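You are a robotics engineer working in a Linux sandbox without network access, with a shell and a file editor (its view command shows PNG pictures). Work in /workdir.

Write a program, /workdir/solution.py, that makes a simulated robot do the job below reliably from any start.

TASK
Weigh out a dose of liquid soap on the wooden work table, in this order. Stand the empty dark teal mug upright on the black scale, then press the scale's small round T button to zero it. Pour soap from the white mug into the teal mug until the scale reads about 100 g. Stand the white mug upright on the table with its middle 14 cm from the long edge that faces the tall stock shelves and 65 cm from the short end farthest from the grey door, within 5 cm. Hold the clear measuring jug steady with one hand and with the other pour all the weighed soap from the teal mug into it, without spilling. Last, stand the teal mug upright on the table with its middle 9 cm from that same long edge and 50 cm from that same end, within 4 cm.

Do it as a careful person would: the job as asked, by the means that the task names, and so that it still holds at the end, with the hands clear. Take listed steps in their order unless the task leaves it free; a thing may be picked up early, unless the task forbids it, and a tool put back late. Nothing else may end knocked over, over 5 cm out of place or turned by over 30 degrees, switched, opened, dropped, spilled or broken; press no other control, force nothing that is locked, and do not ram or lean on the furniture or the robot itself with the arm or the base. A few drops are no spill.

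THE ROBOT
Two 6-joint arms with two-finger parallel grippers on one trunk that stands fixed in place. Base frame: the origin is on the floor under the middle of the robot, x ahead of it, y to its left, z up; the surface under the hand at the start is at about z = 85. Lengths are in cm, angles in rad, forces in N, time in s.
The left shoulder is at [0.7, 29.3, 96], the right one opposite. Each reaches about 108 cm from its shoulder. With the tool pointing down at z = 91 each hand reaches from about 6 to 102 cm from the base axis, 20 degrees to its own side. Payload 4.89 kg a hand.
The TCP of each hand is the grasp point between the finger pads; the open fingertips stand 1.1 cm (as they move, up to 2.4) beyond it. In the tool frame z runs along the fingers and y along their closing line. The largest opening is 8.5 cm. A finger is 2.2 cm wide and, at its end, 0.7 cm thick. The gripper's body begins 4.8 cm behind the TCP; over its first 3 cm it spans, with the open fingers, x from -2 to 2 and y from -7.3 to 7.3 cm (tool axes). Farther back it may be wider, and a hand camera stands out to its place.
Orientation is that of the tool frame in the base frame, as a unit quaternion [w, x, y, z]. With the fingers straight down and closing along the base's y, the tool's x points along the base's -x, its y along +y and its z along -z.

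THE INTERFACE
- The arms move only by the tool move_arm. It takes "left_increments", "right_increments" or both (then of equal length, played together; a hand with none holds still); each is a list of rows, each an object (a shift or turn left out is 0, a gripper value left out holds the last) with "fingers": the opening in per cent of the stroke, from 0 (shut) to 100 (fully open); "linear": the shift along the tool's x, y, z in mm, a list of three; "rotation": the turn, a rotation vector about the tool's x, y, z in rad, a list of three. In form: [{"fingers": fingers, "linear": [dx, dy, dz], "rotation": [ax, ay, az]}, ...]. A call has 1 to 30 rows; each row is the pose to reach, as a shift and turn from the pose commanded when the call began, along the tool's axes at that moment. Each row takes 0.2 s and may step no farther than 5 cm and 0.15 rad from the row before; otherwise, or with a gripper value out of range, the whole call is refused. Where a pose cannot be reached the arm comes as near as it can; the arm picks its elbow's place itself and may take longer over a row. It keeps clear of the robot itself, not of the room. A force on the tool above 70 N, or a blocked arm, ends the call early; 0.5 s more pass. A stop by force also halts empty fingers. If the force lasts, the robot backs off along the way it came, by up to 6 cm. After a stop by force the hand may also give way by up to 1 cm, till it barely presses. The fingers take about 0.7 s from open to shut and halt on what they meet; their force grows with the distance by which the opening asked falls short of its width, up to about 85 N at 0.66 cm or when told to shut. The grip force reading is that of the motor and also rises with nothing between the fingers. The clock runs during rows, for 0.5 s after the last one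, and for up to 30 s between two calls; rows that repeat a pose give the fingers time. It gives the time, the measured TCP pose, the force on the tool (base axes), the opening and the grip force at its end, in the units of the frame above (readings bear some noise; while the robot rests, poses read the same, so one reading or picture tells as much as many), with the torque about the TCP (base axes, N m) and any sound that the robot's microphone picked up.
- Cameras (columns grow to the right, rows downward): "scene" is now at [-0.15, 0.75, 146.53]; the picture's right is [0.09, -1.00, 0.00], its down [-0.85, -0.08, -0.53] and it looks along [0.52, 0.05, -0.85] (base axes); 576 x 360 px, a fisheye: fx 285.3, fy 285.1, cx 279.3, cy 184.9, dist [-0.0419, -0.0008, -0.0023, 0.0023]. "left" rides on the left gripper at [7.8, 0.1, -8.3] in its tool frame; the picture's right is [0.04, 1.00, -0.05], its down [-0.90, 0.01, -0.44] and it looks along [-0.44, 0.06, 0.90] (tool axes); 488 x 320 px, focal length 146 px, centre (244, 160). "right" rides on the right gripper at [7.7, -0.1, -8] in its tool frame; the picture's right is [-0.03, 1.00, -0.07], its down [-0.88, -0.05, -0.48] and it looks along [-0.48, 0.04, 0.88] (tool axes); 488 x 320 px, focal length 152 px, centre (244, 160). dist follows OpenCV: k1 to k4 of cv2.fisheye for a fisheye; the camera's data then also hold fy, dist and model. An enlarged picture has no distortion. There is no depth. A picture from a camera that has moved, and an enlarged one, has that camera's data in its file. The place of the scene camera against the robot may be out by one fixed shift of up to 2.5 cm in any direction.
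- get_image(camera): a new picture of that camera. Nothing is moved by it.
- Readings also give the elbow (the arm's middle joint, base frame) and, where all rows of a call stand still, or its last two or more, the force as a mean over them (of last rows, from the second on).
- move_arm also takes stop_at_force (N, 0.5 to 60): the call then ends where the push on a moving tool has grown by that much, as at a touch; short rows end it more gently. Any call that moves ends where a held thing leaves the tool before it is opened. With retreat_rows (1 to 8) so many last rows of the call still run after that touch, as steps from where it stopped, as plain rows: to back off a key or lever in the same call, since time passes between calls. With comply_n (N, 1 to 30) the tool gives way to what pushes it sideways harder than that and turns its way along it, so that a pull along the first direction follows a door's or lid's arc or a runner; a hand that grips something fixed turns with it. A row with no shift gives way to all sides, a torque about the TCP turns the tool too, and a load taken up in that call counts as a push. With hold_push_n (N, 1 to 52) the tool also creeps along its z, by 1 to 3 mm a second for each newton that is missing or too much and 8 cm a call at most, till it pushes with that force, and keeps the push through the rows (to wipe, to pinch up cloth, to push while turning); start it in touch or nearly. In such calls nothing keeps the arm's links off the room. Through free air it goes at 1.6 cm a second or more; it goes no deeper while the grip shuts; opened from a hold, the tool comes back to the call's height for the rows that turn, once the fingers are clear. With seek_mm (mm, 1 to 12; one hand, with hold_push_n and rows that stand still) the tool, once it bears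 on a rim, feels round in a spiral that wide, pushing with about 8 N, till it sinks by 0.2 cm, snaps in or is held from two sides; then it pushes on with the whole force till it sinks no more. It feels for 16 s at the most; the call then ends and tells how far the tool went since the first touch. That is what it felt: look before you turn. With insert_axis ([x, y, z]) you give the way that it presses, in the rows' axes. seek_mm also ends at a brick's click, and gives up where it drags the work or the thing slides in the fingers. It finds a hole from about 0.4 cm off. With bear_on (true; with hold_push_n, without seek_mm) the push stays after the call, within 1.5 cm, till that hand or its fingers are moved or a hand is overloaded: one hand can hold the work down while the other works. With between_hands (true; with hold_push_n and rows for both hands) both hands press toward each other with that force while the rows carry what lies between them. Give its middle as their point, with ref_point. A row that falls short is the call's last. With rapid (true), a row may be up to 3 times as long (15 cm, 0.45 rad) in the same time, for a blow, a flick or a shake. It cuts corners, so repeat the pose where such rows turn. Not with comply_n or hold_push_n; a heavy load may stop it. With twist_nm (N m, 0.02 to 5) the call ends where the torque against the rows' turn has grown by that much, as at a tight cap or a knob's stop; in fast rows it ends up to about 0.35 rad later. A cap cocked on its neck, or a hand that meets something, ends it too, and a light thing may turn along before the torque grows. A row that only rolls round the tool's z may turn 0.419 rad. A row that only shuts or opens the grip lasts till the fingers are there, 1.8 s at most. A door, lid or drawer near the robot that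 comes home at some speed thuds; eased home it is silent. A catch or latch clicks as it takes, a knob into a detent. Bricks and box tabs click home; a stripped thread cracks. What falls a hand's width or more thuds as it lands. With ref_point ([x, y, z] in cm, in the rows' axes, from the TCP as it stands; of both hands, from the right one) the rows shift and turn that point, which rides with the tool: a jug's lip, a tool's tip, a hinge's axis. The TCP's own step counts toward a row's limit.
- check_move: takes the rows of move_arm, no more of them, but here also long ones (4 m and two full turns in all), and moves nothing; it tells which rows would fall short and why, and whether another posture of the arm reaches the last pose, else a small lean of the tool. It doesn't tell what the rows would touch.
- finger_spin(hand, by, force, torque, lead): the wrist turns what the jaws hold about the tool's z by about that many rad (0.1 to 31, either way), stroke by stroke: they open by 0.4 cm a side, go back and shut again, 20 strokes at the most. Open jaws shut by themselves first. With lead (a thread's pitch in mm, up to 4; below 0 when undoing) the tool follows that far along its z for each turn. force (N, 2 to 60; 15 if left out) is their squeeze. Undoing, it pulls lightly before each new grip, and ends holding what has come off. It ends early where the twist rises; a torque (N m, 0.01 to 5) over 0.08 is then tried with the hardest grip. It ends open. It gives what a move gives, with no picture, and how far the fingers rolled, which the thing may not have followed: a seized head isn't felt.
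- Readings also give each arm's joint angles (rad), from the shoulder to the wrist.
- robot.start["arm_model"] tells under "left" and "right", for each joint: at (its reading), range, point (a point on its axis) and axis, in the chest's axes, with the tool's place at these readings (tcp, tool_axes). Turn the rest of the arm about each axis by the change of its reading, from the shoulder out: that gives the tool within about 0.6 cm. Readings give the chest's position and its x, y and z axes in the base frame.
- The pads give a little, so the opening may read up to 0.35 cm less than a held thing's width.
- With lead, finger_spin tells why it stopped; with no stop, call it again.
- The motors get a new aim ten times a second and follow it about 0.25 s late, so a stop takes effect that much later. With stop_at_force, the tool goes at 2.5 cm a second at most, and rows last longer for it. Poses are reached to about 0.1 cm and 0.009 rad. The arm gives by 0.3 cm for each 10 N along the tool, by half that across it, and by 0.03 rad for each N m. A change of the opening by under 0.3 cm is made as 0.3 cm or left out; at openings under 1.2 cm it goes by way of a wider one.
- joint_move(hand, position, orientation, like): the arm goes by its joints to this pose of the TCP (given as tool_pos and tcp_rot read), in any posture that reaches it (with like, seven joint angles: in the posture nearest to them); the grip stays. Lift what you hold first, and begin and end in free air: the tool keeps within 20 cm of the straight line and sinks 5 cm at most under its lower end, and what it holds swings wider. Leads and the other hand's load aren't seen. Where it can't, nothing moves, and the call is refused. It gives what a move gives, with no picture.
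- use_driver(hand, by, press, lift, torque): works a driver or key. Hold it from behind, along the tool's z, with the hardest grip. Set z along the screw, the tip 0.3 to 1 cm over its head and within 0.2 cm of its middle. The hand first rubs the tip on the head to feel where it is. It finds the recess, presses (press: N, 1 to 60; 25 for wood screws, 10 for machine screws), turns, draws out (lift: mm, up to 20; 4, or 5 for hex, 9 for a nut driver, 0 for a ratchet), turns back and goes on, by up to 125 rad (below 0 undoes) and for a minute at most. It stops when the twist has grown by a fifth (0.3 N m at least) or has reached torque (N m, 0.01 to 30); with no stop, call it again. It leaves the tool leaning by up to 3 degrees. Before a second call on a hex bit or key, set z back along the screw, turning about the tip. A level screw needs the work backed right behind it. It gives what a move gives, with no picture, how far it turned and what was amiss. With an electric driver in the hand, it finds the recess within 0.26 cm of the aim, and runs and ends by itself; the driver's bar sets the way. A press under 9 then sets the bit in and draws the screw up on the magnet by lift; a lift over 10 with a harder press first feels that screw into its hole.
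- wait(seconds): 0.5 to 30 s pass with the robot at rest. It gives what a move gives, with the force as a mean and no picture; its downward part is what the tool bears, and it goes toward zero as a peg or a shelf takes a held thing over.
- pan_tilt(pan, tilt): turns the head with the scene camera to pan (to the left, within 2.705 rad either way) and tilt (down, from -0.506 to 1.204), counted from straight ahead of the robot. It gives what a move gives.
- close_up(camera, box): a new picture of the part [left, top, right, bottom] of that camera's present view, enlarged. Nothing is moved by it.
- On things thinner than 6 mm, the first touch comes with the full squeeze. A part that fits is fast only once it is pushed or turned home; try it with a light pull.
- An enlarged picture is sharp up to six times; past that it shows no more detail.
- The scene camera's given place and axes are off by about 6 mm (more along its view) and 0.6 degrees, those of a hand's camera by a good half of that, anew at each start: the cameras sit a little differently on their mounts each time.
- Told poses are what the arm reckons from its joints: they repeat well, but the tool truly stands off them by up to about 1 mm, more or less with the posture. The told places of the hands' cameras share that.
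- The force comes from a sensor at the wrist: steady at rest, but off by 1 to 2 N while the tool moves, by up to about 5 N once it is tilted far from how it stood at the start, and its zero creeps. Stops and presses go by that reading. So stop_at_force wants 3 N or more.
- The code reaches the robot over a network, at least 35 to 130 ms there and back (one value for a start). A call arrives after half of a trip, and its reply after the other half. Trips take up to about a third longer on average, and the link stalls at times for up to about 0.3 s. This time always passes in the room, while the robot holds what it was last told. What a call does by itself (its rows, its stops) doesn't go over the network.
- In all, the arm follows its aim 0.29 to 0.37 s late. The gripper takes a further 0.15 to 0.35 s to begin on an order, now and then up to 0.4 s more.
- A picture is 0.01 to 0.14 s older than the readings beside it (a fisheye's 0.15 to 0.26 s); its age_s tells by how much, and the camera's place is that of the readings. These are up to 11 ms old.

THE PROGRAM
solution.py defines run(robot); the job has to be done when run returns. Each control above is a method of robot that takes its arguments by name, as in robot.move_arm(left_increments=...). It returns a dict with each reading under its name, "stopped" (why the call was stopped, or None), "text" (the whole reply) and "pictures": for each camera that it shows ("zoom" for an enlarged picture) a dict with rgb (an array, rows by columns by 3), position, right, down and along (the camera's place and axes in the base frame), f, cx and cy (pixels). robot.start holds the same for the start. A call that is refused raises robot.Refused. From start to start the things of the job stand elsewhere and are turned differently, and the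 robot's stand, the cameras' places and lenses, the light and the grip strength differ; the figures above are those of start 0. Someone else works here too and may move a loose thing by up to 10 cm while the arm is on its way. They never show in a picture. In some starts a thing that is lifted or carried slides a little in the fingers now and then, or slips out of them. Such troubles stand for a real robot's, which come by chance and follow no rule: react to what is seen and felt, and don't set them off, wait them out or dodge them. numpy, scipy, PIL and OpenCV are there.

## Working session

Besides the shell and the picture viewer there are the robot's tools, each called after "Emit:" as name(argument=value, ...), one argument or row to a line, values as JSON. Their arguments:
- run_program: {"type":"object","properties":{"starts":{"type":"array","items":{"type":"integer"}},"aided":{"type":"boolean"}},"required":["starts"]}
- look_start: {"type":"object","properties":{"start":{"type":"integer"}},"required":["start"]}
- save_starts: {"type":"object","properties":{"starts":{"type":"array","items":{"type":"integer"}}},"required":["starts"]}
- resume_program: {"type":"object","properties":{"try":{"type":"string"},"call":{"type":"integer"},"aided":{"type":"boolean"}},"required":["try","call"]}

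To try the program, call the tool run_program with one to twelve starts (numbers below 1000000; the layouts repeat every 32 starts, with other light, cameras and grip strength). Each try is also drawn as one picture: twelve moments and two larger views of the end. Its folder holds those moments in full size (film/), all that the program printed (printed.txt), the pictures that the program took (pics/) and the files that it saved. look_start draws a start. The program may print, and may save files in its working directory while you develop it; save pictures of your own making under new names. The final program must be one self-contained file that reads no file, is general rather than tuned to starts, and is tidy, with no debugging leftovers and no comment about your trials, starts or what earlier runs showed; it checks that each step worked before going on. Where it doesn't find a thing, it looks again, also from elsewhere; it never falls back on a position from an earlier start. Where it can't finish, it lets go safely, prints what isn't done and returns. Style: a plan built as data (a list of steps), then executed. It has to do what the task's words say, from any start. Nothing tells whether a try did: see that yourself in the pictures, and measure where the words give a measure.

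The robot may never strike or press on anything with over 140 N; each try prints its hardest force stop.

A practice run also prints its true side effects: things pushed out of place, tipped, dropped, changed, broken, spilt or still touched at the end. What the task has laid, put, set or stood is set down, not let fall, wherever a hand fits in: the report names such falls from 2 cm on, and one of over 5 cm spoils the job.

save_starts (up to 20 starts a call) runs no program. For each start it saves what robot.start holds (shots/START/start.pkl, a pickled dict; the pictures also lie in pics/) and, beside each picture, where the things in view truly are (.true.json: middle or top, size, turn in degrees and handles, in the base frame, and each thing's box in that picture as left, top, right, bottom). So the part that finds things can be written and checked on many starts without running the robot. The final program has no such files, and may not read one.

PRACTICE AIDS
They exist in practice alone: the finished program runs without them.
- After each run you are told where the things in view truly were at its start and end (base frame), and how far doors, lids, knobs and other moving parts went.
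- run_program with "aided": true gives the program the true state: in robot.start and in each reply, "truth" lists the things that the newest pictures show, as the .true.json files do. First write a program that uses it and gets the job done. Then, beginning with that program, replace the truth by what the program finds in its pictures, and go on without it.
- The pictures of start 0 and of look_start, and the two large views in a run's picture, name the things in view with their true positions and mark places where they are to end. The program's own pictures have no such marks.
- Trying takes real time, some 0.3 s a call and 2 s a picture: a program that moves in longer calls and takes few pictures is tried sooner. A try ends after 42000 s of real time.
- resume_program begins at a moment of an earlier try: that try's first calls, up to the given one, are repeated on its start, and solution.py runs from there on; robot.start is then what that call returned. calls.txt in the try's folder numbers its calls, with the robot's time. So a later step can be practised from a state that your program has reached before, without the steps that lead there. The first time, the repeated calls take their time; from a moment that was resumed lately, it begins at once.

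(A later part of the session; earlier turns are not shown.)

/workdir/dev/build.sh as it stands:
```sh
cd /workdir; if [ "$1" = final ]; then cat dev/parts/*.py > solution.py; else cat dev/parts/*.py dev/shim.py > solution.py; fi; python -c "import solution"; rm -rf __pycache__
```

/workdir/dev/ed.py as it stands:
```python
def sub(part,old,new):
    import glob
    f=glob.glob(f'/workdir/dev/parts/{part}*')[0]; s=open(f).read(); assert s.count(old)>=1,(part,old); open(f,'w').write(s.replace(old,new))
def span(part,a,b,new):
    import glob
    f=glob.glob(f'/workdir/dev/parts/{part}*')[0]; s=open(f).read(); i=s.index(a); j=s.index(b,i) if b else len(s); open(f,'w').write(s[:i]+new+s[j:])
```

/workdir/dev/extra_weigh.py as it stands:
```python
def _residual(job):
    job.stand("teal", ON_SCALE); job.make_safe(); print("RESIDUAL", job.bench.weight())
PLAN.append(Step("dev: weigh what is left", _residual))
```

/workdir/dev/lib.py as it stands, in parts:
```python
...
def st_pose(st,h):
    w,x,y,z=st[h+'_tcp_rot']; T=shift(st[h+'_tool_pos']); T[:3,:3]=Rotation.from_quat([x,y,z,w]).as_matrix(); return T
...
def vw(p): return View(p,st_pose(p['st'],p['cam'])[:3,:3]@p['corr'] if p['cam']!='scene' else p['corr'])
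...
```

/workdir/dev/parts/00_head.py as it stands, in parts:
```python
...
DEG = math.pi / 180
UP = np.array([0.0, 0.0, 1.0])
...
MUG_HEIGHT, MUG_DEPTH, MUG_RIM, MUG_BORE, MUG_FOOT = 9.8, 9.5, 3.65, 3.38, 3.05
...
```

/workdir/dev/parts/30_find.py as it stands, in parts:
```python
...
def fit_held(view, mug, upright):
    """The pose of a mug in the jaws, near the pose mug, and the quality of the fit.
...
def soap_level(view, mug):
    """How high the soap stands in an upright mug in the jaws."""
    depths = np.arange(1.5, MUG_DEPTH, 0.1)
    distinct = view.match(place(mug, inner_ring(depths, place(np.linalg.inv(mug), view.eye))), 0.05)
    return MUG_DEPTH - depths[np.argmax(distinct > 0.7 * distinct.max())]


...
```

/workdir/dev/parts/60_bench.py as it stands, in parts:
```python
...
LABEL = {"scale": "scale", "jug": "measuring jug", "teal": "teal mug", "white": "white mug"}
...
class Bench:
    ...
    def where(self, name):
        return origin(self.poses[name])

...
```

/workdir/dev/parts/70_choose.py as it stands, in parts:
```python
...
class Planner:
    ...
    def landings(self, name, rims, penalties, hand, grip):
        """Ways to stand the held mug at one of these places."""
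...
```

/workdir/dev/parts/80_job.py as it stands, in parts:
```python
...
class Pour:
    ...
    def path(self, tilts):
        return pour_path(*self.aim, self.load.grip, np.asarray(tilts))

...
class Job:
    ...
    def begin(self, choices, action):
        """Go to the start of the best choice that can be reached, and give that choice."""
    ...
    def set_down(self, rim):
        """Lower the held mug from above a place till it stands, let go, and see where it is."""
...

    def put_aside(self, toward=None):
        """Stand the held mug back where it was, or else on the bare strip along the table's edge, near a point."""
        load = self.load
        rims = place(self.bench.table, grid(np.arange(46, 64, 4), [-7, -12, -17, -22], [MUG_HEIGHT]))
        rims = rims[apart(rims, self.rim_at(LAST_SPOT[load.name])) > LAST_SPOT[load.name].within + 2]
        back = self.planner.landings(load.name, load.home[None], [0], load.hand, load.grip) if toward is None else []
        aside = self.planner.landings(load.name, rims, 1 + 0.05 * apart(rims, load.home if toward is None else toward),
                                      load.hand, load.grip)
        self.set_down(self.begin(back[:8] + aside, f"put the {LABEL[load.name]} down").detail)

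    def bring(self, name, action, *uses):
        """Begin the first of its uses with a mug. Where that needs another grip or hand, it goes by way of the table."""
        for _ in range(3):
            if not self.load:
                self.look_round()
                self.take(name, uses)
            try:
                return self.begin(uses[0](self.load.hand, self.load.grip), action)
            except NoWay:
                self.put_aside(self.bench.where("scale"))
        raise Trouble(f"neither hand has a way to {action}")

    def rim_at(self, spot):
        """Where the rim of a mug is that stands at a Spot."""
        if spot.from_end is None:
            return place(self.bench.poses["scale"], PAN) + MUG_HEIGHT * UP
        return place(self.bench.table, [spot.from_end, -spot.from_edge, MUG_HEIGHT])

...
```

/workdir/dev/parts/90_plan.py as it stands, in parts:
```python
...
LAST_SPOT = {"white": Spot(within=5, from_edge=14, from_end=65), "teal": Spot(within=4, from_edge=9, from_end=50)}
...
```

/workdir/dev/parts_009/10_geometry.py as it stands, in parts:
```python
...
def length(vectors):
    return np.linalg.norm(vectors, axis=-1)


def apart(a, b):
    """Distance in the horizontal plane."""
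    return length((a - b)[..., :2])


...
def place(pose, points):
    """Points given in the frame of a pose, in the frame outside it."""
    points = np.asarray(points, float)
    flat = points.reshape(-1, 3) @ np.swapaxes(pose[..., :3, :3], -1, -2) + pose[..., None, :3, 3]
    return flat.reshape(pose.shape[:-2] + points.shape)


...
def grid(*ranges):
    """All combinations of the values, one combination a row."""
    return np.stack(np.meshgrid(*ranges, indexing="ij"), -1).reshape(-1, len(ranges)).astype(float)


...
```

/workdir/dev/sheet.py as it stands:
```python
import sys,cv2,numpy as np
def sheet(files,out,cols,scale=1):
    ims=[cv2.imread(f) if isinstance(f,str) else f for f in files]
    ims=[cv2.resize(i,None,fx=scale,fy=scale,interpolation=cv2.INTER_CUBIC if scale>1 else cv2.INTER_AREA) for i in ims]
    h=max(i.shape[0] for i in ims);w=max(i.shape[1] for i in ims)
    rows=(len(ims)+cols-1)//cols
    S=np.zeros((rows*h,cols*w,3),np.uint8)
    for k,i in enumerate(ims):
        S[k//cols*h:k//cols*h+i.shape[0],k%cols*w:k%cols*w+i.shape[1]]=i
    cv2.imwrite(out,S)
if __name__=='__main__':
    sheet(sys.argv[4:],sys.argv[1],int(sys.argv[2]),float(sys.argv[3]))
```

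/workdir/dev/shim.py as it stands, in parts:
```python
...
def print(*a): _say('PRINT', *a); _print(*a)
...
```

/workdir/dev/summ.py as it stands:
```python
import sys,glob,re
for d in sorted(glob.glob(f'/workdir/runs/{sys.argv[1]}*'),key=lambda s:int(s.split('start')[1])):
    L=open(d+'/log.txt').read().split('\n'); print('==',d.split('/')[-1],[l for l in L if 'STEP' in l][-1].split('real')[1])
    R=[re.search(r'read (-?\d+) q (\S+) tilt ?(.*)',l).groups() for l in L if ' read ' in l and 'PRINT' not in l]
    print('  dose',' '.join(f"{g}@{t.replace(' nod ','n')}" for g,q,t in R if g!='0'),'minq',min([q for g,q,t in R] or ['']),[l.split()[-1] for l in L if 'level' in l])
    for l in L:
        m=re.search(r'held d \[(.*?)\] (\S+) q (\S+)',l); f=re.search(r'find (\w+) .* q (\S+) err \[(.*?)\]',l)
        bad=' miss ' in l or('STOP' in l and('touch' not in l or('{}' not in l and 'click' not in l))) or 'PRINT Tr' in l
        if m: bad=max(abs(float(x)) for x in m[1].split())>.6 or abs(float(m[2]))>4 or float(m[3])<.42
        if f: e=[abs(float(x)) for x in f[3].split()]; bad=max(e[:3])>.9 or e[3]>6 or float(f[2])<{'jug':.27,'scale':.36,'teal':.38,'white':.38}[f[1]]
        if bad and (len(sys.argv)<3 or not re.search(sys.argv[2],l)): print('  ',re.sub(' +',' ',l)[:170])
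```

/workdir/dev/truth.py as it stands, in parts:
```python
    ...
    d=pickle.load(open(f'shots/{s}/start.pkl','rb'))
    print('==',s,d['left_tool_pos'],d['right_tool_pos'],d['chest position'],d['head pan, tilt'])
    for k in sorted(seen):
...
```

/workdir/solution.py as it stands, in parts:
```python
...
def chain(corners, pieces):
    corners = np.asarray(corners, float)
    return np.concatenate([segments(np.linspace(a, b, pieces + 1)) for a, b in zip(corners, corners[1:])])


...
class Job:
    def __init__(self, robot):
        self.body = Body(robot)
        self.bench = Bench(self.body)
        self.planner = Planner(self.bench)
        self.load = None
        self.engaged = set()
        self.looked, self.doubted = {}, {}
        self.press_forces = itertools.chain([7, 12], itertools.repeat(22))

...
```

```bash
cd /workdir && python - <<'E'
import sys; sys.path.insert(0,'dev')
from ed import *
span('80','    def put_aside(self','    def bring(','''    def put_aside(self, elsewhere=False):
        """Stand the held mug back where it was, or on the bare strip beside the scale, but not yet at its last place."""
        load, spot = self.load, LAST_SPOT[self.load.name]
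        rims = place(self.bench.table, grid(np.arange(46, 64, 4), [-7, -12, -17, -22], [MUG_HEIGHT]))
        rims = rims[apart(rims, self.rim_at(spot)) > spot.within + 2]
        back = self.planner.landings(load.name, load.home[None], [4 * elsewhere], load.hand, load.grip)
        aside = self.planner.landings(load.name, rims, 0.05 * apart(rims, self.bench.where("scale")), load.hand, load.grip)
        self.set_down(self.begin(back[:8] + aside, f"put the {LABEL[load.name]} down").detail)

''')
sub('80','self.put_aside(self.bench.where("scale"))','self.put_aside(elsewhere=True)')
E
cat > dev/t_held.py <<'E'
exec(open('/workdir/dev/lib.py').read())
R=[];LV={'full':[],'empty':[]}
for d in sorted(glob.glob(f'runs/{sys.argv[1]}*')):
    L=load(d[5:]); emptied=False
    for i,p in enumerate(L):
        if not p['tag'].endswith('check_grip') or p['grip'] is None: continue
        v=vw(p); mug=st_pose(p['st'],p['cam'])@np.linalg.inv(p['grip'])
        if mug[2,2]<0.95:
            emptied|='empty_into' in p['tag']; continue
        m,q=fit_held(v,mug,True); c=place(m,-4.9*UP); t=min([x for x in p['st']['truth'] if x['name']=='tooth mug'],key=lambda x:length(x['centre']-c))
        e=np.r_[length(c-t['centre']),math.acos(min(m[2,2],1))/DEG-t['tilt'],q]; R.append(e)
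        if e[0]>.45 or abs(e[1])>4: print(d,i,e)
        if p['tag']=='empty_into_jug check_grip': LV['empty'].append(soap_level(v,m))
        elif not emptied and 'ug require_firm' in p['tag']: LV['full'].append(soap_level(v,m))
R=np.array(R); print(len(R),np.percentile(np.abs(R),[0,50,90,100],axis=0).T); print({k:np.round(v,1) for k,v in LV.items()})
E
python dev/t_held.py 010
```

```text
143 [[0.04 0.15 0.24 0.35]
 [0.   0.46 1.31 2.11]
 [0.55 0.69 0.73 0.77]]
{'full': array([4.1, 3.9, 4. , 4.2, 4.1, 4.2, 4.2, 4.1, 3.9, 4.2]), 'empty': array([0.2, 0.5, 0.4, 0.3, 0.6, 0.7, 0.6, 0.5, 0.3, 0.5])}
```

```bash
cd /workdir && python - <<'E'
import sys,pickle; sys.path.insert(0,'dev')
from ed import *
try: sub('80','itertools.chain([7, 12], itertools.repeat(22))','itertools.chain([9, 15], itertools.repeat(25))')
except AssertionError: pass
keep=[pickle.load(open(f'runs/010_start{s}/log.pkl','rb'))[0]['st']['left_tool_pos'] for s in (12,13,36)]
open('dev/extra_twist.py','w').write(f'''
_run2 = run
def run(robot):
    p = np.array(robot.start["left_tool_pos"]); k = int(abs(p).sum() * 100) % 3
    if length(p - np.array({keep})).min() > 0.3 and k:
        TWISTS["jug"] = np.array([-88, 88] + [-66, 66] * (k == 1)) * DEG; print("FORCED", k)
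    _run2(robot)
''')
E
bash dev/build.sh && cat dev/extra_weigh.py dev/extra_twist.py >> solution.py && python -c "import solution" && python -m pyflakes solution.py 2>/dev/null | head
```

```text
(no output)
```

Emit:
run_program(
  starts=[12,13,36,37,38,39,40,41,42,43],
  aided=true,
)

```text
start 12: the program ran to its end; ended at 481 s after 262 calls; force stops 0; side effects: none; picture: runs/012_start12/film.png
truly, at the start (base frame, cm): tooth mug middle [72.4, -3.9, 90.7], turned 148.0 degrees; table scale pan top [56.3, -6.6, 87.6], turned 178.0 degrees; tooth mug middle [98.7, -15.5, 90.7], turned 18.0 degrees; work table top [118.8, -10.6, 85.8], turned 175.0 degrees; measuring jug middle [37.3, 2.5, 93.0], turned 1.0 degrees; nail brush middle [37.1, -15.4, 87.6], turned -135.0 degrees
truly, at the end (base frame, cm): tooth mug middle [56.6, -7.1, 92.5], turned 93.0 degrees; table scale pan top [56.3, -6.6, 87.6], turned 178.0 degrees; table scale tare button middle [51.0, 4.0, 87.7], slid to -0.0 (shut 0.0, open 0.2); tooth mug middle [89.0, -8.3, 90.7], turned -14.0 degrees; work table top [118.8, -10.6, 85.8], turned 175.0 degrees; measuring jug middle [37.3, 2.4, 93.0], turned -1.0 degrees; water softener tap middle [71.2, -45.8, 109.3], turned to 0.0 degrees (shut 0.0, open 90.0); water softener middle [68.0, -48.6, 102.5], turned 130.0 degrees; guest shampoo flip top middle [65.1, -30.8, 94.1], turned to -0.0 degrees (shut 0.0, open 150.0); bath thermometer middle [30.3, -34.1, 86.4], turned -133.0 degrees
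truly, parts that move: water softener tap turns from 0 (shut) to 90 (open) degrees: 0 at the start, 0 to 0 on the way, 0 at the end; guest shampoo flip top turns from 0 (shut) to 150 (open) degrees: -0 at the start, -0 to -0 on the way, -0 at the end; soap press lever turns from 100 (shut) to 0 (open) degrees: 100 at the start, 100 to 100 on the way, 100 at the end; table scale tare button slides from 0 (shut) to 2 (open) mm: -0 at the start, -0 to 1.9 on the way, -0 at the end; plasters drawer slides from 0 (shut) to 272 (open) mm: 0 at the start, 0 to 0 on the way, 0 at the end; cloths drawer slides from 0 (shut) to 272 (open) mm: 0 at the start, 0 to 0 on the way, 0 at the end
RESIDUAL 2
The job is done.

start 13: the program ran to its end; ended at 552 s after 292 calls; force stops 0; side effects: none; picture: runs/012_start13/film.png
truly, at the start (base frame, cm): tooth mug middle [92.1, 0.8, 90.9], turned -126.0 degrees; table scale pan top [66.6, -0.7, 87.8], turned 174.0 degrees; table scale tare button middle [62.3, 10.3, 87.9], slid to -0.0 (shut 0.0, open 0.2); tooth mug middle [97.2, -18.8, 90.9], turned -12.0 degrees; work table top [129.1, -5.4, 86.0], turned 174.0 degrees; measuring jug middle [46.1, 7.3, 93.2], turned 7.0 degrees; water softener tap middle [78.6, -36.1, 109.5], turned to 0.0 degrees (shut 0.0, open 90.0); guest shampoo flip top middle [75.2, -24.5, 93.7], turned to -0.0 degrees (shut 0.0, open 150.0); blue cleaning cloth middle [60.1, -18.0, 86.1], its own corners [[68.7, -11.5, 86.1], [54.1, -9.6, 86.1], [51.8, -24.1, 86.1], [66.4, -26.1, 86.1]], 100% lying open; nail brush middle [44.1, -6.1, 87.7], turned 168.0 degrees; bath thermometer middle [39.4, -31.1, 86.6], turned 156.0 degrees; guest shampoo bottle middle [75.2,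 -24.6, 89.6], turned 176.0 degrees; water softener middle [78.9, -40.3, 102.7], turned -176.0 degrees; face cream lid middle [82.5, -18.1, 90.5], turned 174.0 degrees; table scale middle [66.8, 1.1, 86.9], turned 174.0 degrees
truly, at the end (base frame, cm): tooth mug middle [66.3, -1.0, 92.7], turned 105.0 degrees; table scale pan top [66.6, -0.7, 87.8], turned 174.0 degrees; table scale tare button middle [62.3, 10.3, 87.9], slid to -0.0 (shut 0.0, open 0.2); tooth mug middle [99.3, -2.7, 90.9], turned 28.0 degrees; work table top [129.1, -5.4, 86.0], turned 174.0 degrees; measuring jug middle [46.2, 7.1, 93.2], turned 5.0 degrees; water softener tap middle [78.6, -36.1, 109.5], turned to 0.0 degrees (shut 0.0, open 90.0); bath thermometer middle [39.4, -31.1, 86.6], turned 156.0 degrees
truly, parts that move: table scale tare button slides from 0 (shut) to 2 (open) mm: -0 at the start, -0 to 1 on the way, -0 at the end; water softener tap turns from 0 (shut) to 90 (open) degrees: 0 at the start, 0 to 0 on the way, 0 at the end; guest shampoo flip top turns from 0 (shut) to 150 (open) degrees: -0 at the start, -0 to -0 on the way, -0 at the end; cloths drawer slides from 0 (shut) to 272 (open) mm: 0 at the start, 0 to 0 on the way, 0 at the end; plasters drawer slides from 0 (shut) to 272 (open) mm: 0 at the start, 0 to 0 on the way, 0 at the end
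RESIDUAL 3
The job is done.

start 36: the program ran to its end; ended at 504 s after 268 calls; force stops 0; side effects: none; picture: runs/012_start36/film.png
truly, at the start (base frame, cm): tooth mug middle [85.6, 10.1, 90.1], turned -151.0 degrees; table scale pan top [57.4, -1.6, 87.0], turned 173.0 degrees; tooth mug middle [94.3, -23.4, 90.1], turned -13.0 degrees; work table top [120.8, -1.5, 85.2], turned 179.0 degrees; measuring jug middle [38.3, 2.8, 92.4], turned 147.0 degrees; water softener tap middle [74.6, -33.2, 108.7], turned to 0.0 degrees (shut 0.0, open 90.0); nail brush middle [34.7, -17.2, 86.8], turned -137.0 degrees; blue cleaning cloth middle [53.1, -19.7, 85.3], its own corners [[61.1, -12.5, 85.3], [46.4, -11.8, 85.3], [45.3, -26.4, 85.3], [60.0, -27.2, 85.3]], 100% lying open; guest shampoo flip top middle [68.5, -23.2, 92.8], turned to -0.0 degrees (shut 0.0, open 150.0); bath thermometer middle [33.9, -32.9, 85.8], turned -156.0 degrees; guest shampoo bottle middle [68.5, -23.3, 88.8], turned -179.0 degrees; table scale middle [57.7, 0.2, 86.1], turned 173.0 degrees
truly, at the end (base frame, cm): tooth mug middle [57.2, -1.9, 91.9], turned -25.0 degrees; table scale pan top [57.4, -1.6, 87.0], turned 173.0 degrees; table scale tare button middle [53.2, 9.4, 87.1], slid to -0.0 (shut 0.0, open 0.2); tooth mug middle [90.6, -1.0, 90.1], turned 62.0 degrees; work table top [120.8, -1.5, 85.2], turned 179.0 degrees; measuring jug middle [38.3, 2.7, 92.4], turned 148.0 degrees; water softener tap middle [74.6, -33.2, 108.7], turned to 0.0 degrees (shut 0.0, open 90.0); bath thermometer middle [33.9, -32.9, 85.8], turned -156.0 degrees
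truly, parts that move: water softener tap turns from 0 (shut) to 90 (open) degrees: 0 at the start, 0 to 0 on the way, 0 at the end; guest shampoo flip top turns from 0 (shut) to 150 (open) degrees: -0 at the start, -0 to -0 on the way, -0 at the end; soap press lever turns from 100 (shut) to 0 (open) degrees: 100 at the start, 100 to 100 on the way, 100 at the end; table scale tare button slides from 0 (shut) to 2 (open) mm: -0 at the start, -0 to 1 on the way, -0 at the end; cloths drawer slides from 0 (shut) to 272 (open) mm: 0 at the start, 0 to 0 on the way, 0 at the end; plasters drawer slides from 0 (shut) to 272 (open) mm: 0 at the start, 0 to 0 on the way, 0 at the end; battery tester test button slides from 0 (shut) to 3 (open) mm: -0 at the start, -0 to -0 on the way, -0 at the end
RESIDUAL 2
The job is done.

start 37: the program ran to its end; ended at 439 s after 253 calls; force stops 0; side effects: none; picture: runs/012_start37/film.png
truly, at the start (base frame, cm): tooth mug middle [92.3, 16.5, 90.5], turned 87.0 degrees; table scale pan top [68.6, 10.1, 87.4], turned -172.0 degrees; tooth mug middle [97.4, -4.5, 90.5], turned 82.0 degrees; work table top [129.2, 15.9, 85.6], turned -176.0 degrees; measuring jug middle [47.2, 10.6, 92.9], turned 102.0 degrees
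truly, at the end (base frame, cm): tooth mug middle [68.6, 10.1, 92.3], turned 13.0 degrees; table scale pan top [68.6, 10.1, 87.4], turned -172.0 degrees; table scale tare button middle [61.7, 19.6, 87.5], slid to -0.0 (shut 0.0, open 0.2); tooth mug middle [99.6, 13.8, 90.5], turned 87.0 degrees; work table top [129.2, 15.9, 85.6], turned -176.0 degrees; measuring jug middle [47.2, 10.6, 92.9], turned 101.0 degrees
truly, parts that move: water softener tap turns from 0 (shut) to 90 (open) degrees: 0 at the start, 0 to 0 on the way, 0 at the end; table scale tare button slides from 0 (shut) to 2 (open) mm: -0 at the start, -0 to 1.6 on the way, -0 at the end; cloths drawer slides from 0 (shut) to 272 (open) mm: 0 at the start, 0 to 0 on the way, 0 at the end; guest shampoo flip top turns from 0 (shut) to 150 (open) degrees: -0 at the start, -0 to -0 on the way, -0 at the end; plasters drawer slides from 0 (shut) to 272 (open) mm: 0 at the start, 0 to 0 on the way, 0 at the end
FORCED 1
RESIDUAL 2
The job is done.

start 38: the program ran to its end; ended at 417 s after 254 calls; force stops 0; side effects: none; picture: runs/012_start38/film.png
truly, at the start (base frame, cm): tooth mug middle [87.5, 10.3, 90.2], turned 148.0 degrees; table scale pan top [66.2, 2.7, 87.1], turned 179.0 degrees; tooth mug middle [89.2, -7.5, 90.2], turned -19.0 degrees; work table top [127.2, -2.6, 85.3], turned 175.0 degrees; measuring jug middle [43.1, 11.3, 92.5], turned -75.0 degrees; nail brush middle [41.2, -7.0, 86.9], turned -149.0 degrees
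truly, at the end (base frame, cm): tooth mug middle [66.3, 2.9, 92.0], turned 159.0 degrees; table scale pan top [66.2, 2.7, 87.1], turned 179.0 degrees; table scale tare button middle [60.8, 13.2, 87.2], slid to -0.0 (shut 0.0, open 0.2); tooth mug middle [97.2, 0.4, 90.2], turned 12.0 degrees; work table top [127.2, -2.6, 85.3], turned 175.0 degrees; measuring jug middle [43.1, 11.3, 92.5], turned -77.0 degrees; bath thermometer middle [41.2, -29.5, 85.9], turned 167.0 degrees; water softener tap middle [81.7, -33.3, 108.8], turned to 0.0 degrees (shut 0.0, open 90.0)
truly, parts that move: water softener tap turns from 0 (shut) to 90 (open) degrees: 0 at the start, 0 to 0 on the way, 0 at the end; guest shampoo flip top turns from 0 (shut) to 150 (open) degrees: -0 at the start, -0 to -0 on the way, -0 at the end; table scale tare button slides from 0 (shut) to 2 (open) mm: -0 at the start, -0 to 0.7 on the way, -0 at the end; cloths drawer slides from 0 (shut) to 272 (open) mm: 0 at the start, 0 to 0 on the way, 0 at the end; plasters drawer slides from 0 (shut) to 272 (open) mm: 0 at the start, 0 to 0 on the way, 0 at the end
RESIDUAL 2
The job is done.

start 39: the program ran to its end; ended at 540 s after 320 calls; force stops 0; side effects: none; picture: runs/012_start39/film.png
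truly, at the start (base frame, cm): tooth mug middle [89.8, 22.0, 90.2], turned 75.0 degrees; table scale pan top [64.6, 10.5, 87.0], turned -179.0 degrees; tooth mug middle [100.8, 1.9, 90.2], turned -169.0 degrees; work table top [127.8, 13.7, 85.2], turned -178.0 degrees; measuring jug middle [41.8, 15.0, 92.5], turned -84.0 degrees; nail brush middle [39.8, -0.3, 86.8], turned 178.0 degrees; bath thermometer middle [43.4, -24.0, 85.8], turned -169.0 degrees; blue cleaning cloth middle [61.2, -8.3, 85.3], its own corners [[68.9, -0.7, 85.3], [54.1, -0.8, 85.3], [53.8, -15.5, 85.3], [68.6, -15.5, 85.3]], 100% lying open
truly, at the end (base frame, cm): tooth mug middle [64.2, 10.1, 92.0], turned 84.0 degrees; table scale pan top [64.6, 10.5, 87.0], turned -179.0 degrees; table scale tare button middle [59.0, 20.8, 87.1], slid to -0.0 (shut 0.0, open 0.2); tooth mug middle [97.6, 12.3, 90.2], turned 167.0 degrees; work table top [127.8, 13.7, 85.2], turned -178.0 degrees; measuring jug middle [41.6, 15.0, 92.5], turned -88.0 degrees; bath thermometer middle [43.4, -24.0, 85.8], turned -169.0 degrees
truly, parts that move: water softener tap turns from 0 (shut) to 90 (open) degrees: 0 at the start, 0 to 0 on the way, 0 at the end; table scale tare button slides from 0 (shut) to 2 (open) mm: -0 at the start, -0 to -0 on the way, -0 at the end; cloths drawer slides from 0 (shut) to 272 (open) mm: 0 at the start, 0 to 0 on the way, 0 at the end; plasters drawer slides from 0 (shut) to 272 (open) mm: 0 at the start, 0 to 0 on the way, 0 at the end; guest shampoo flip top turns from 0 (shut) to 150 (open) degrees: -0 at the start, -0 to -0 on the way, -0 at the end; battery tester test button slides from 0 (shut) to 3 (open) mm: -0 at the start, -0 to -0 on the way, -0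 at the end
FORCED 2
Trouble while trying to stand the teal mug on the scale: the left hand did not get there: stopped in row 10 (left hand): the held thing left the tool; the commanded pose is now the measured one.
Trouble while trying to zero the scale: the scale does not read zero.
Trouble while trying to hold the jug and pour the soap into it: the measuring jug seems to have been moved.
RESIDUAL 2
The job is done.

start 40: the program ran to its end; ended at 458 s after 260 calls; force stops 0; side effects: none; picture: runs/012_start40/film.png
truly, at the start (base frame, cm): tooth mug middle [85.5, -5.3, 90.5], turned 68.0 degrees; table scale pan top [67.9, -1.9, 87.4], turned 169.0 degrees; tooth mug middle [97.5, -29.5, 90.5], turned 82.0 degrees; work table top [129.1, -7.1, 85.6], turned 175.0 degrees; measuring jug middle [45.1, 7.5, 92.8], turned 76.0 degrees; nail brush middle [43.7, -10.2, 87.4], turned -176.0 degrees
truly, at the end (base frame, cm): tooth mug middle [67.9, -2.3, 92.3], turned -89.0 degrees; table scale pan top [67.9, -1.9, 87.4], turned 169.0 degrees; table scale tare button middle [64.4, 9.4, 87.5], slid to -0.0 (shut 0.0, open 0.2); tooth mug middle [99.3, -4.5, 90.5], turned 175.0 degrees; work table top [129.1, -7.1, 85.6], turned 175.0 degrees; measuring jug middle [45.0, 7.6, 92.8], turned 79.0 degrees; water softener tap middle [80.5, -42.5, 109.1], turned to 0.0 degrees (shut 0.0, open 90.0); bath thermometer middle [43.4, -27.1, 86.2], turned 179.0 degrees
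truly, parts that move: water softener tap turns from 0 (shut) to 90 (open) degrees: 0 at the start, 0 to 0 on the way, 0 at the end; guest shampoo flip top turns from 0 (shut) to 150 (open) degrees: -0 at the start, -0 to -0 on the way, -0 at the end; table scale tare button slides from 0 (shut) to 2 (open) mm: -0 at the start, -0 to 0.1 on the way, -0 at the end; plasters drawer slides from 0 (shut) to 272 (open) mm: 0 at the start, 0 to 0 on the way, 0 at the end; cloths drawer slides from 0 (shut) to 272 (open) mm: 0 at the start, 0 to 0 on the way, 0 at the end
RESIDUAL 2
The job is done.

start 41: the program ran to its end; ended at 437 s after 260 calls; force stops 0; side effects: none; picture: runs/012_start41/film.png
truly, at the start (base frame, cm): tooth mug middle [83.9, 7.6, 89.5], turned -107.0 degrees; table scale pan top [63.9, 7.4, 86.4], turned -176.0 degrees; tooth mug middle [95.3, -7.3, 89.5], turned 149.0 degrees; work table top [126.7, 9.6, 84.6], turned -179.0 degrees; measuring jug middle [43.1, 9.8, 91.8], turned -14.0 degrees; nail brush middle [46.0, -8.2, 86.4], turned 130.0 degrees; bath thermometer middle [39.8, -16.8, 85.2], turned -167.0 degrees; table scale middle [63.7, 9.2, 85.5], turned -176.0 degrees; blue cleaning cloth middle [60.0, -11.8, 84.7], its own corners [[67.7, -4.3, 84.7], [52.9, -4.2, 84.7], [52.5, -19.0, 84.7], [67.2, -19.0, 84.7]], 100% lying open
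truly, at the end (base frame, cm): tooth mug middle [63.6, 7.7, 91.3], turned 168.0 degrees; table scale pan top [63.9, 7.4, 86.4], turned -176.0 degrees; table scale tare button middle [57.6, 17.4, 86.5], slid to -0.0 (shut 0.0, open 0.2); tooth mug middle [97.1, 9.4, 89.5], turned 151.0 degrees; work table top [126.7, 9.6, 84.6], turned -179.0 degrees; measuring jug middle [43.1, 9.8, 91.8], turned -14.0 degrees
truly, parts that move: table scale tare button slides from 0 (shut) to 2 (open) mm: -0 at the start, -0 to 0.4 on the way, -0 at the end; water softener tap turns from 0 (shut) to 90 (open) degrees: 0 at the start, 0 to 0 on the way, 0 at the end; guest shampoo flip top turns from 0 (shut) to 150 (open) degrees: -0 at the start, -0 to -0 on the way, -0 at the end; cloths drawer slides from 0 (shut) to 272 (open) mm: 0 at the start, 0 to 0 on the way, 0 at the end; plasters drawer slides from 0 (shut) to 272 (open) mm: 0 at the start, 0 to 0 on the way, 0 at the end
FORCED 1
RESIDUAL 2
The job is done.

start 42: the program ran to its end; ended at 515 s after 282 calls; force stops 0; side effects: none; picture: runs/012_start42/film.png
truly, at the start (base frame, cm): tooth mug middle [86.3, 7.1, 90.7], turned 29.0 degrees; table scale pan top [64.8, -1.7, 87.6], turned 179.0 degrees; tooth mug middle [92.0, -24.0, 90.7], turned -66.0 degrees; work table top [125.9, -4.0, 85.8], turned 178.0 degrees; measuring jug middle [40.0, -0.9, 93.1], turned 178.0 degrees; nail brush middle [36.9, -11.3, 87.6], turned 162.0 degrees
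truly, at the end (base frame, cm): tooth mug middle [64.6, -1.6, 92.5], turned -61.0 degrees; table scale pan top [64.8, -1.7, 87.6], turned 179.0 degrees; table scale tare button middle [59.5, 8.8, 87.7], slid to -0.0 (shut 0.0, open 0.2); tooth mug middle [96.2, -2.5, 90.7], turned -16.0 degrees; work table top [125.9, -4.0, 85.8], turned 178.0 degrees; measuring jug middle [40.0, -0.9, 93.1], turned 178.0 degrees; bath thermometer middle [43.9, -27.4, 86.4], turned -176.0 degrees; water softener tap middle [81.0, -39.9, 109.3], turned to 0.0 degrees (shut 0.0, open 90.0)
truly, parts that move: water softener tap turns from 0 (shut) to 90 (open) degrees: 0 at the start, 0 to 0 on the way, 0 at the end; guest shampoo flip top turns from 0 (shut) to 150 (open) degrees: -0 at the start, -0 to -0 on the way, -0 at the end; table scale tare button slides from 0 (shut) to 2 (open) mm: -0 at the start, -0 to 0.8 on the way, -0 at the end; cloths drawer slides from 0 (shut) to 272 (open) mm: 0 at the start, 0 to 0 on the way, 0 at the end; plasters drawer slides from 0 (shut) to 272 (open) mm: 0 at the start, 0 to 0 on the way, 0 at the end
FORCED 2
Trouble while trying to hold the jug and pour the soap into it: the measuring jug seems to have been moved.
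RESIDUAL 2
The job is done.

start 43: the program ran to its end; ended at 516 s after 284 calls; force stops 0; side effects: none; picture: runs/012_start43/film.png
truly, at the start (base frame, cm): tooth mug middle [77.9, 9.6, 89.2], turned -56.0 degrees; table scale pan top [58.5, 7.0, 86.1], turned -179.0 degrees; tooth mug middle [92.9, -14.5, 89.2], turned -95.0 degrees; work table top [121.6, 8.0, 84.3], turned -180.0 degrees; measuring jug middle [36.2, 12.0, 91.6], turned 131.0 degrees; water softener tap middle [74.0, -31.0, 107.8], turned to 0.0 degrees (shut 0.0, open 90.0); nail brush middle [37.0, -11.5, 86.1], turned 174.0 degrees; guest shampoo flip top middle [68.8, -15.7, 92.0], turned to -0.0 degrees (shut 0.0, open 150.0); bath thermometer middle [38.1, -25.2, 84.9], turned -168.0 degrees; blue cleaning cloth middle [54.5, -12.4, 84.4], its own corners [[62.3, -5.0, 84.4], [47.6, -4.7, 84.4], [46.9, -19.4, 84.4], [61.6, -19.7, 84.4]], 100% lying open; guest shampoo bottle middle [68.8, -15.9, 87.9], turned -177.0 degrees
truly, at the end (base frame, cm): tooth mug middle [58.8, 7.2, 91.0], turned -161.0 degrees; table scale pan top [58.5, 7.0, 86.1], turned -179.0 degrees; table scale tare button middle [52.8, 17.3, 86.2], slid to -0.0 (shut 0.0, open 0.2); tooth mug middle [92.0, 8.1, 89.2], turned -100.0 degrees; work table top [121.6, 8.0, 84.3], turned -180.0 degrees; measuring jug middle [36.1, 12.0, 91.6], turned 132.0 degrees; water softener tap middle [74.0, -31.0, 107.8], turned to 0.0 degrees (shut 0.0, open 90.0)
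truly, parts that move: water softener tap turns from 0 (shut) to 90 (open) degrees: 0 at the start, 0 to 0 on the way, 0 at the end; guest shampoo flip top turns from 0 (shut) to 150 (open) degrees: -0 at the start, -0 to -0 on the way, -0 at the end; table scale tare button slides from 0 (shut) to 2 (open) mm: -0 at the start, -0 to -0 on the way, -0 at the end; soap press lever turns from 100 (shut) to 0 (open) degrees: 100 at the start, 100 to 100 on the way, 100 at the end; cloths drawer slides from 0 (shut) to 272 (open) mm: 0 at the start, 0 to 0 on the way, 0 at the end; plasters drawer slides from 0 (shut) to 272 (open) mm: 0 at the start, 0 to 0 on the way, 0 at the end
Trouble while trying to hold the jug and pour the soap into it: the measuring jug seems to have been moved.
RESIDUAL 0
The job is done.
```

```bash
cd /workdir && python dev/summ.py 012 'find teal 3|held d .* 0.0 q' | cut -c1-190 | head -70; python dev/t_moved.py 012; grep -h "check" runs/012_start12/log.txt | cut -c1-200; for s in 37 39 41 42 43; do grep -hE "BEGIN (pour|take)" runs/012_start$s/log.txt | tail -n +2 | sed 's/  */ /g' | cut -c1-120; done; sed -n '/STEP find/,/STEP zero/p' runs/012_start39/log.txt | grep -vE "find|others" | sed 's/  */ /g' | cut -c1-170
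```

```text
== 012_start12  3621 cpu 48
  dose 14@54.5 14@58.0 46@61.5 48@65.0 83@68.5 87@69.7n5 92@70.6n4 95@71.4n2 96@72.2n1 98@73.0n1 98@0.0 2@0.0 minq 0.91 ['0.5']
    13 25.8 p4 find white 4 [ 98.84 -15.81 95.89] q 0.36 err [ 0.14 -0.31 0.29 0. ]
   170 250.8 p90 held d [ 0.1 -0.01 0.65] -1.24 q 0.62 err [ 0.11 -0.03 0.33 1. ]
== 012_start13  3940 cpu 78
  dose 9@58.0 9@61.5 37@65.0 38@68.5 74@72.0 79@73.9n8 91@75.4n7 95@76.2n3 96@77.0n1 97@77.8n1 99@78.6n1 99@0.0 3@0.0 minq 0.91 ['0.4']
    90 148.9 p52 held d [ 0.06 -0.09 -0.01] 4.09 q 0.57 err [ 0.1 -0.31 0.15 2. ]
== 012_start36  3697 cpu 70
  dose 2@51.0 2@54.5 32@58.0 32@61.5 66@65.0 68@67.4n11 68@69.7n10 100@72.0n10 100@0.0 2@0.0 minq 0.91 ['0.8']
   201 316.6 p108 held d [ 0.05 -0.03 -1.41] 0.26 q 0.69 err [0.11 0.05 0.12 3. ]
   205 329.8 p110 find jug 2 [39.56 1.41 99.91] q 0.22 err [ 0.12 -0.65 0.26 13.36]
   226 409.5 p116 held d [ 0.08 -0.02 0.26] -6.44 q 0.75 err [-0.06 -0.09 0.04 7. ]
== 012_start37  3604 cpu 44
  dose 13@54.5 13@58.0 45@61.5 48@65.0 81@68.5 84@69.9n6 92@71.0n5 95@71.8n2 96@72.6n1 98@73.4n1 98@0.0 2@0.0 minq 0.92 ['0.5']
   191 274.4 p103 find jug 2 [ 47.46 8.87 100.61] q 0.22 err [-0.02 -0.41 0.46 14.32]
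== 012_start38  3352 cpu 47
  dose 15@54.5 15@58.0 45@61.5 45@65.0 81@68.5 85@69.9n6 93@70.9n5 96@71.7n2 97@72.5n1 98@73.3n1 99@0.0 2@0.0 minq 0.91 ['0.5']
   180 238.6 p99 find teal 1 [66.3 2.74 96.5 ] q 0.32 err [-0.2 -0.16 -0.4 0. ]
   193 261.9 p105 find jug 2 [42.67 12.6 99.4 ] q 0.25 err [-0.08 -0.01 -0.35 -0.05]
== 012_start39  3860 cpu 60
  dose 45@ 9@54.5 9@58.0 39@61.5 40@65.0 76@68.5 80@70.2n8 94@71.6n6 97@72.4n2 98@73.2n1 98@0.0 2@0.0 minq 0.88 ['1.4']
    39 55.4 p23 STOP stopped in row 10 (left hand): the held thing left the tool {} [[1.0, -3.0, -2.0]]
    39 55.4 p23 PRINT Trouble while trying to stand the teal mug on the scale: the left hand did not get there: stopped in row 10 (left hand): the held thing left the tool; 
    62 88.3 p36 find scale 2 [64.26 11.86 86.97] q 0.34 err [-0.31 -0.44 -0.03 -0.12]
    87 125.9 p49 PRINT Trouble while trying to zero the scale: the scale does not read zero.
   226 314.1 p123 find jug 2 [43.47 24.28 99.67] q 0.31 err [ 1.81 7.94 -0.08 -48.04]
   226 314.1 p123 PRINT Trouble while trying to hold the jug and pour the soap into it: the measuring jug seems to have been moved.
   312 525.2 p158 find scale 2 [64.26 11.89 86.97] q 0.35 err [-0.32 -0.41 -0.03 -0.18]
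== 012_start40  3776 cpu 47
  dose 3@54.5 3@58.0 33@61.5 34@65.0 69@68.5 73@70.7n10 89@72.6n9 93@73.4n3 95@74.2n2 96@75.0n1 98@75.8n1 98@0.0 2@0.0 minq 0.9 ['0.6']
    21 25.5 p12 find jug 1 [ 44.39 5.25 100.11] q 0.34 err [-0.39 -0.94 0.06 2.38]
    26 25.5 p17 find jug 1 [ 44.37 5.24 100.11] q 0.37 err [-0.41 -0.95 0.06 1.94]
    53 74.3 p32 find jug 1 [ 44.39 5.24 100.11] q 0.37 err [-0.38 -0.95 0.06 1.85]
    71 98.3 p43 find jug 1 [ 44.38 5.23 100.11] q 0.37 err [-0.39 -0.96 0.06 1.7 ]
   180 250.9 p97 find jug 1 [ 44.39 5.24 100.11] q 0.37 err [-0.38 -0.95 0.06 2.11]
   197 288.4 p105 find jug 2 [ 44.31 5.18 100.11] q 0.27 err [ -0.47 -1.01 0.06 142.51]
   237 415.8 p118 find jug 1 [ 44.34 5.33 100.11] q 0.37 err [-0.4 -0.95 0.06 1.18]
== 012_start41  4022 cpu 45
  dose 4@54.5 4@58.0 32@61.5 52@65.0 69@68.4 70@70.6n10 89@72.8n10 93@73.6n3 95@74.4n2 96@75.2n1 97@76.0n1 99@76.8n1 99@0.0 2@0.0 minq 0.94 ['0.7']
== 012_start42  3719 cpu 54
  dose 3@54.5 3@58.0 35@61.5 36@65.0 70@68.5 73@70.6n10 73@72.6n9 98@74.5n9 98@0.0 2@0.0 minq 0.93 ['0.3']
   191 291.0 p101 find jug 2 [ 38.42 -1.89 100.73] q 0.14 err [ -2.93 -0.95 0.38 131.51]
   191 291.0 p101 PRINT Trouble while trying to hold the jug and pour the soap into it: the measuring jug seems to have been moved.
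== 012_start43  3855 cpu 54
  dose 4@47.5 4@51.0 35@54.5 37@58.0 72@61.5 76@63.5n9 91@65.2n8 95@66.0n3 95@66.8n1 97@67.6n1 98@68.4n1 99@0.0 minq 0.94 ['0.5']
   188 269.3 p101 find jug 2 [40.11 7.13 99.5 ] q 0.23 err [ 3.02 -3.85 0.65 24.95]
   188 269.3 p101 PRINT Trouble while trying to hold the jug and pour the soap into it: the measuring jug seems to have been moved.
   227 355.7 p117 held d [0.5 0.01 0.62] -0.0 q 0.66 err [-0.28 0.17 -0.08 54. ]
   241 420.8 p121 held d [-0.02 -0.02 0.64] 5.18 q 0.69 err [ 0.01 -0.03 0.24 6. ]
012_start12 ['p20 t43 mug now [ 74.8 -12.4  90.7] (8.8)  bring take close_in inspect_mug']
012_start13 ['p20 t43 mug now [95.4 -5.7 90.9] (7.3)  bring take close_in inspect_mug']
012_start36 []
012_start37 []
012_start38 []
012_start39 ['p24 t64 mug now [80.8 20.2 90.2] (9.2) ttempt stand look_round overview']
012_start40 []
012_start41 []
012_start42 ['p20 t41 mug now [83.5  2.1 90.7] (5.7)  bring take close_in inspect_mug', 'p21 t45 mug now [81.5 -1.4 90.7] (4.0)  bring take close_in inspect_mug']
012_start43 []
 95  150.9 p55    check True every row is in reach
204  324.9 p105   check True every row is in reach
187 266.4 p101 BEGIN pour right [ 35.48 4.89 116.07] y81 p46 [15. 66.] cost 0.72 # 0
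189 274.4 p101 BEGIN take the jug's handle left [ 44.53 23.41 103.37] y-78 p46 cost 0.08 # 0
222 305.2 p121 BEGIN pour left [ 28.36 16.68 115.23] y-88 p46 [ 0. -88.] cost 1.47 # 0
224 314.1 p121 BEGIN take the jug's handle right [ 42.41 1.17 102.43] y96 p46 cost 0.01 # 0
256 374.5 p137 BEGIN pour left [ 32.6 25.42 115.12] y-133 p47 [-45. -88.] cost 1.61 # 3
258 383.3 p137 BEGIN take the jug's handle right [ 42.53 0.02 101.03] y96 p33 cost 0.04 # 0
196 271.8 p105 BEGIN pour left [ 28.91 7.96 114.97] y-51 p25 [ 15. -66.] cost 1.24 # 0
197 278.0 p105 BEGIN take the jug's handle right [ 55.8 6.65 102.24] y165 p46 cost 0.14 # 0
188 284.5 p99 BEGIN pour left [ 48.12 -11.3 116.23] y-152 p25 [120. 88.] cost 1.93 # 0
189 291.0 p99 BEGIN take the jug's handle right [ 29.4 -0.54 105.34] y-1 p72 cost 0.05 # 0
219 347.7 p115 BEGIN pour left [ 38.65 11.4 116.01] y-163 p25 [-75. -88.] cost 2.73 # 1
221 355.6 p115 BEGIN take the jug's handle right [ 29.4 -0.54 105.34] y-1 p72 cost 0.05 # 0
184 261.4 p99 BEGIN pour right [ 26.07 3.7 114.82] y74 p54 [30. 44.] cost 0.56 # 0
186 269.3 p99 BEGIN take the jug's handle left [ 28.15 20.63 103.36] y-48 p59 cost 0.09 # 0
218 334.3 p115 BEGIN pour right [ 49.91 13.46 115.07] y151 p47 [-165. -44.] cost 0.68 # 2
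220 342.1 p115 BEGIN take the jug's handle left [ 28.15 20.63 103.36] y-48 p59 cost 0.09 # 0
 29 41.1 p19 BEGIN grip the teal mug left [89.89 28.34 97.43] y-90 p45 cost 0.19 # 69
 34 46.4 p22 held d [-0.29 0.03 0.45] 0.0 q 0.73 err [0.09 0.08 0.32 0. ]
 36 49.9 p22 fingers left 60 7.0 66.3
 38 52.4 p23 held d [-0.03 0.04 0.01] -0.32 q 0.73 err [0.02 0.08 0.39 0. ]
 39 55.4 p23 STOP stopped in row 10 (left hand): the held thing left the tool {} [[1.0, -3.0, -2.0]]
 39 55.4 p23 PRINT Trouble while trying to stand the teal mug on the scale: the left hand did not get there: stopped in row 10 (left hand): the held thing left the tool; 
 40 57.1 p23 fingers left 100 8.51 0.0
 50 72.7 p30 BEGIN grip the teal mug left [83.18 25.85 97.43] y-112 p45 cost 0.22 # 69
 55 78.1 p33 held d [-0.07 -0.04 0.42] 0.0 q 0.74 err [0.08 0.04 0.29 0. ]
 57 81.7 p33 fingers left 60 6.88 66.0
 59 84.2 p34 held d [-0. 0.03 -0. ] -0.36 q 0.73 err [0.08 0.04 0.3 0. ]
 60 88.3 p34 BEGIN stand the teal mug there left [64.51 10.82 99.54] y-112 p45 cost 0.04 # 4
 63 88.3 p37 held d [ 0.01 0.02 -0.04] -0.11 q 0.7 err [-0.06 -0.04 0.27 0. ]
 65 94.5 p37 STOP stopped in row 12 (left hand): touch {} [[1.0, -3.0, -1.0]]
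 66 96.4 p37 fingers left 100 8.48 0.1
 68 99.3 p38 STEP stand the teal mug on the scale True real 207 cpu 18
 77 109.9 p45 BEGIN press the button left [58.64 20.53 95.69] y-90 p65 cost 0.36 # 0
 80 109.9 p48 refine scale q 0.62 err [-0.04 -0.15 0.32 -1.21]
 81 113.5 p48 fingers left 0 0.0 52.3
 83 117.8 p48 STOP stopped in row 8 (left hand): touch {} [[1.0, -2.0, 1.0]]
 86 125.9 p48 fingers left 100 8.51 0.0
 87 125.9 p49 read 45 q 0.88 tilt 
 87 125.9 p49 PRINT Trouble while trying to zero the scale: the scale does not read zero.
 95 132.3 p56 BEGIN press the button left [58.58 20.52 95.69] y-68 p65 cost 0.45 # 6
 98 132.3 p59 refine scale q 0.67 err [ 0.05 -0.13 0.35 -0.56]
 99 135.8 p59 fingers left 0 0.0 52.4
101 140.5 p59 STOP stopped in row 10 (left hand): touch {'heard': 'click'} [[0.0, -1.0, 3.0]]
104 148.5 p59 fingers left 100 8.51 0.1
105 148.5 p60 read 0 q 0.94 tilt 
105 148.5 p60 STEP zero the scale True real 308 cpu 24
```

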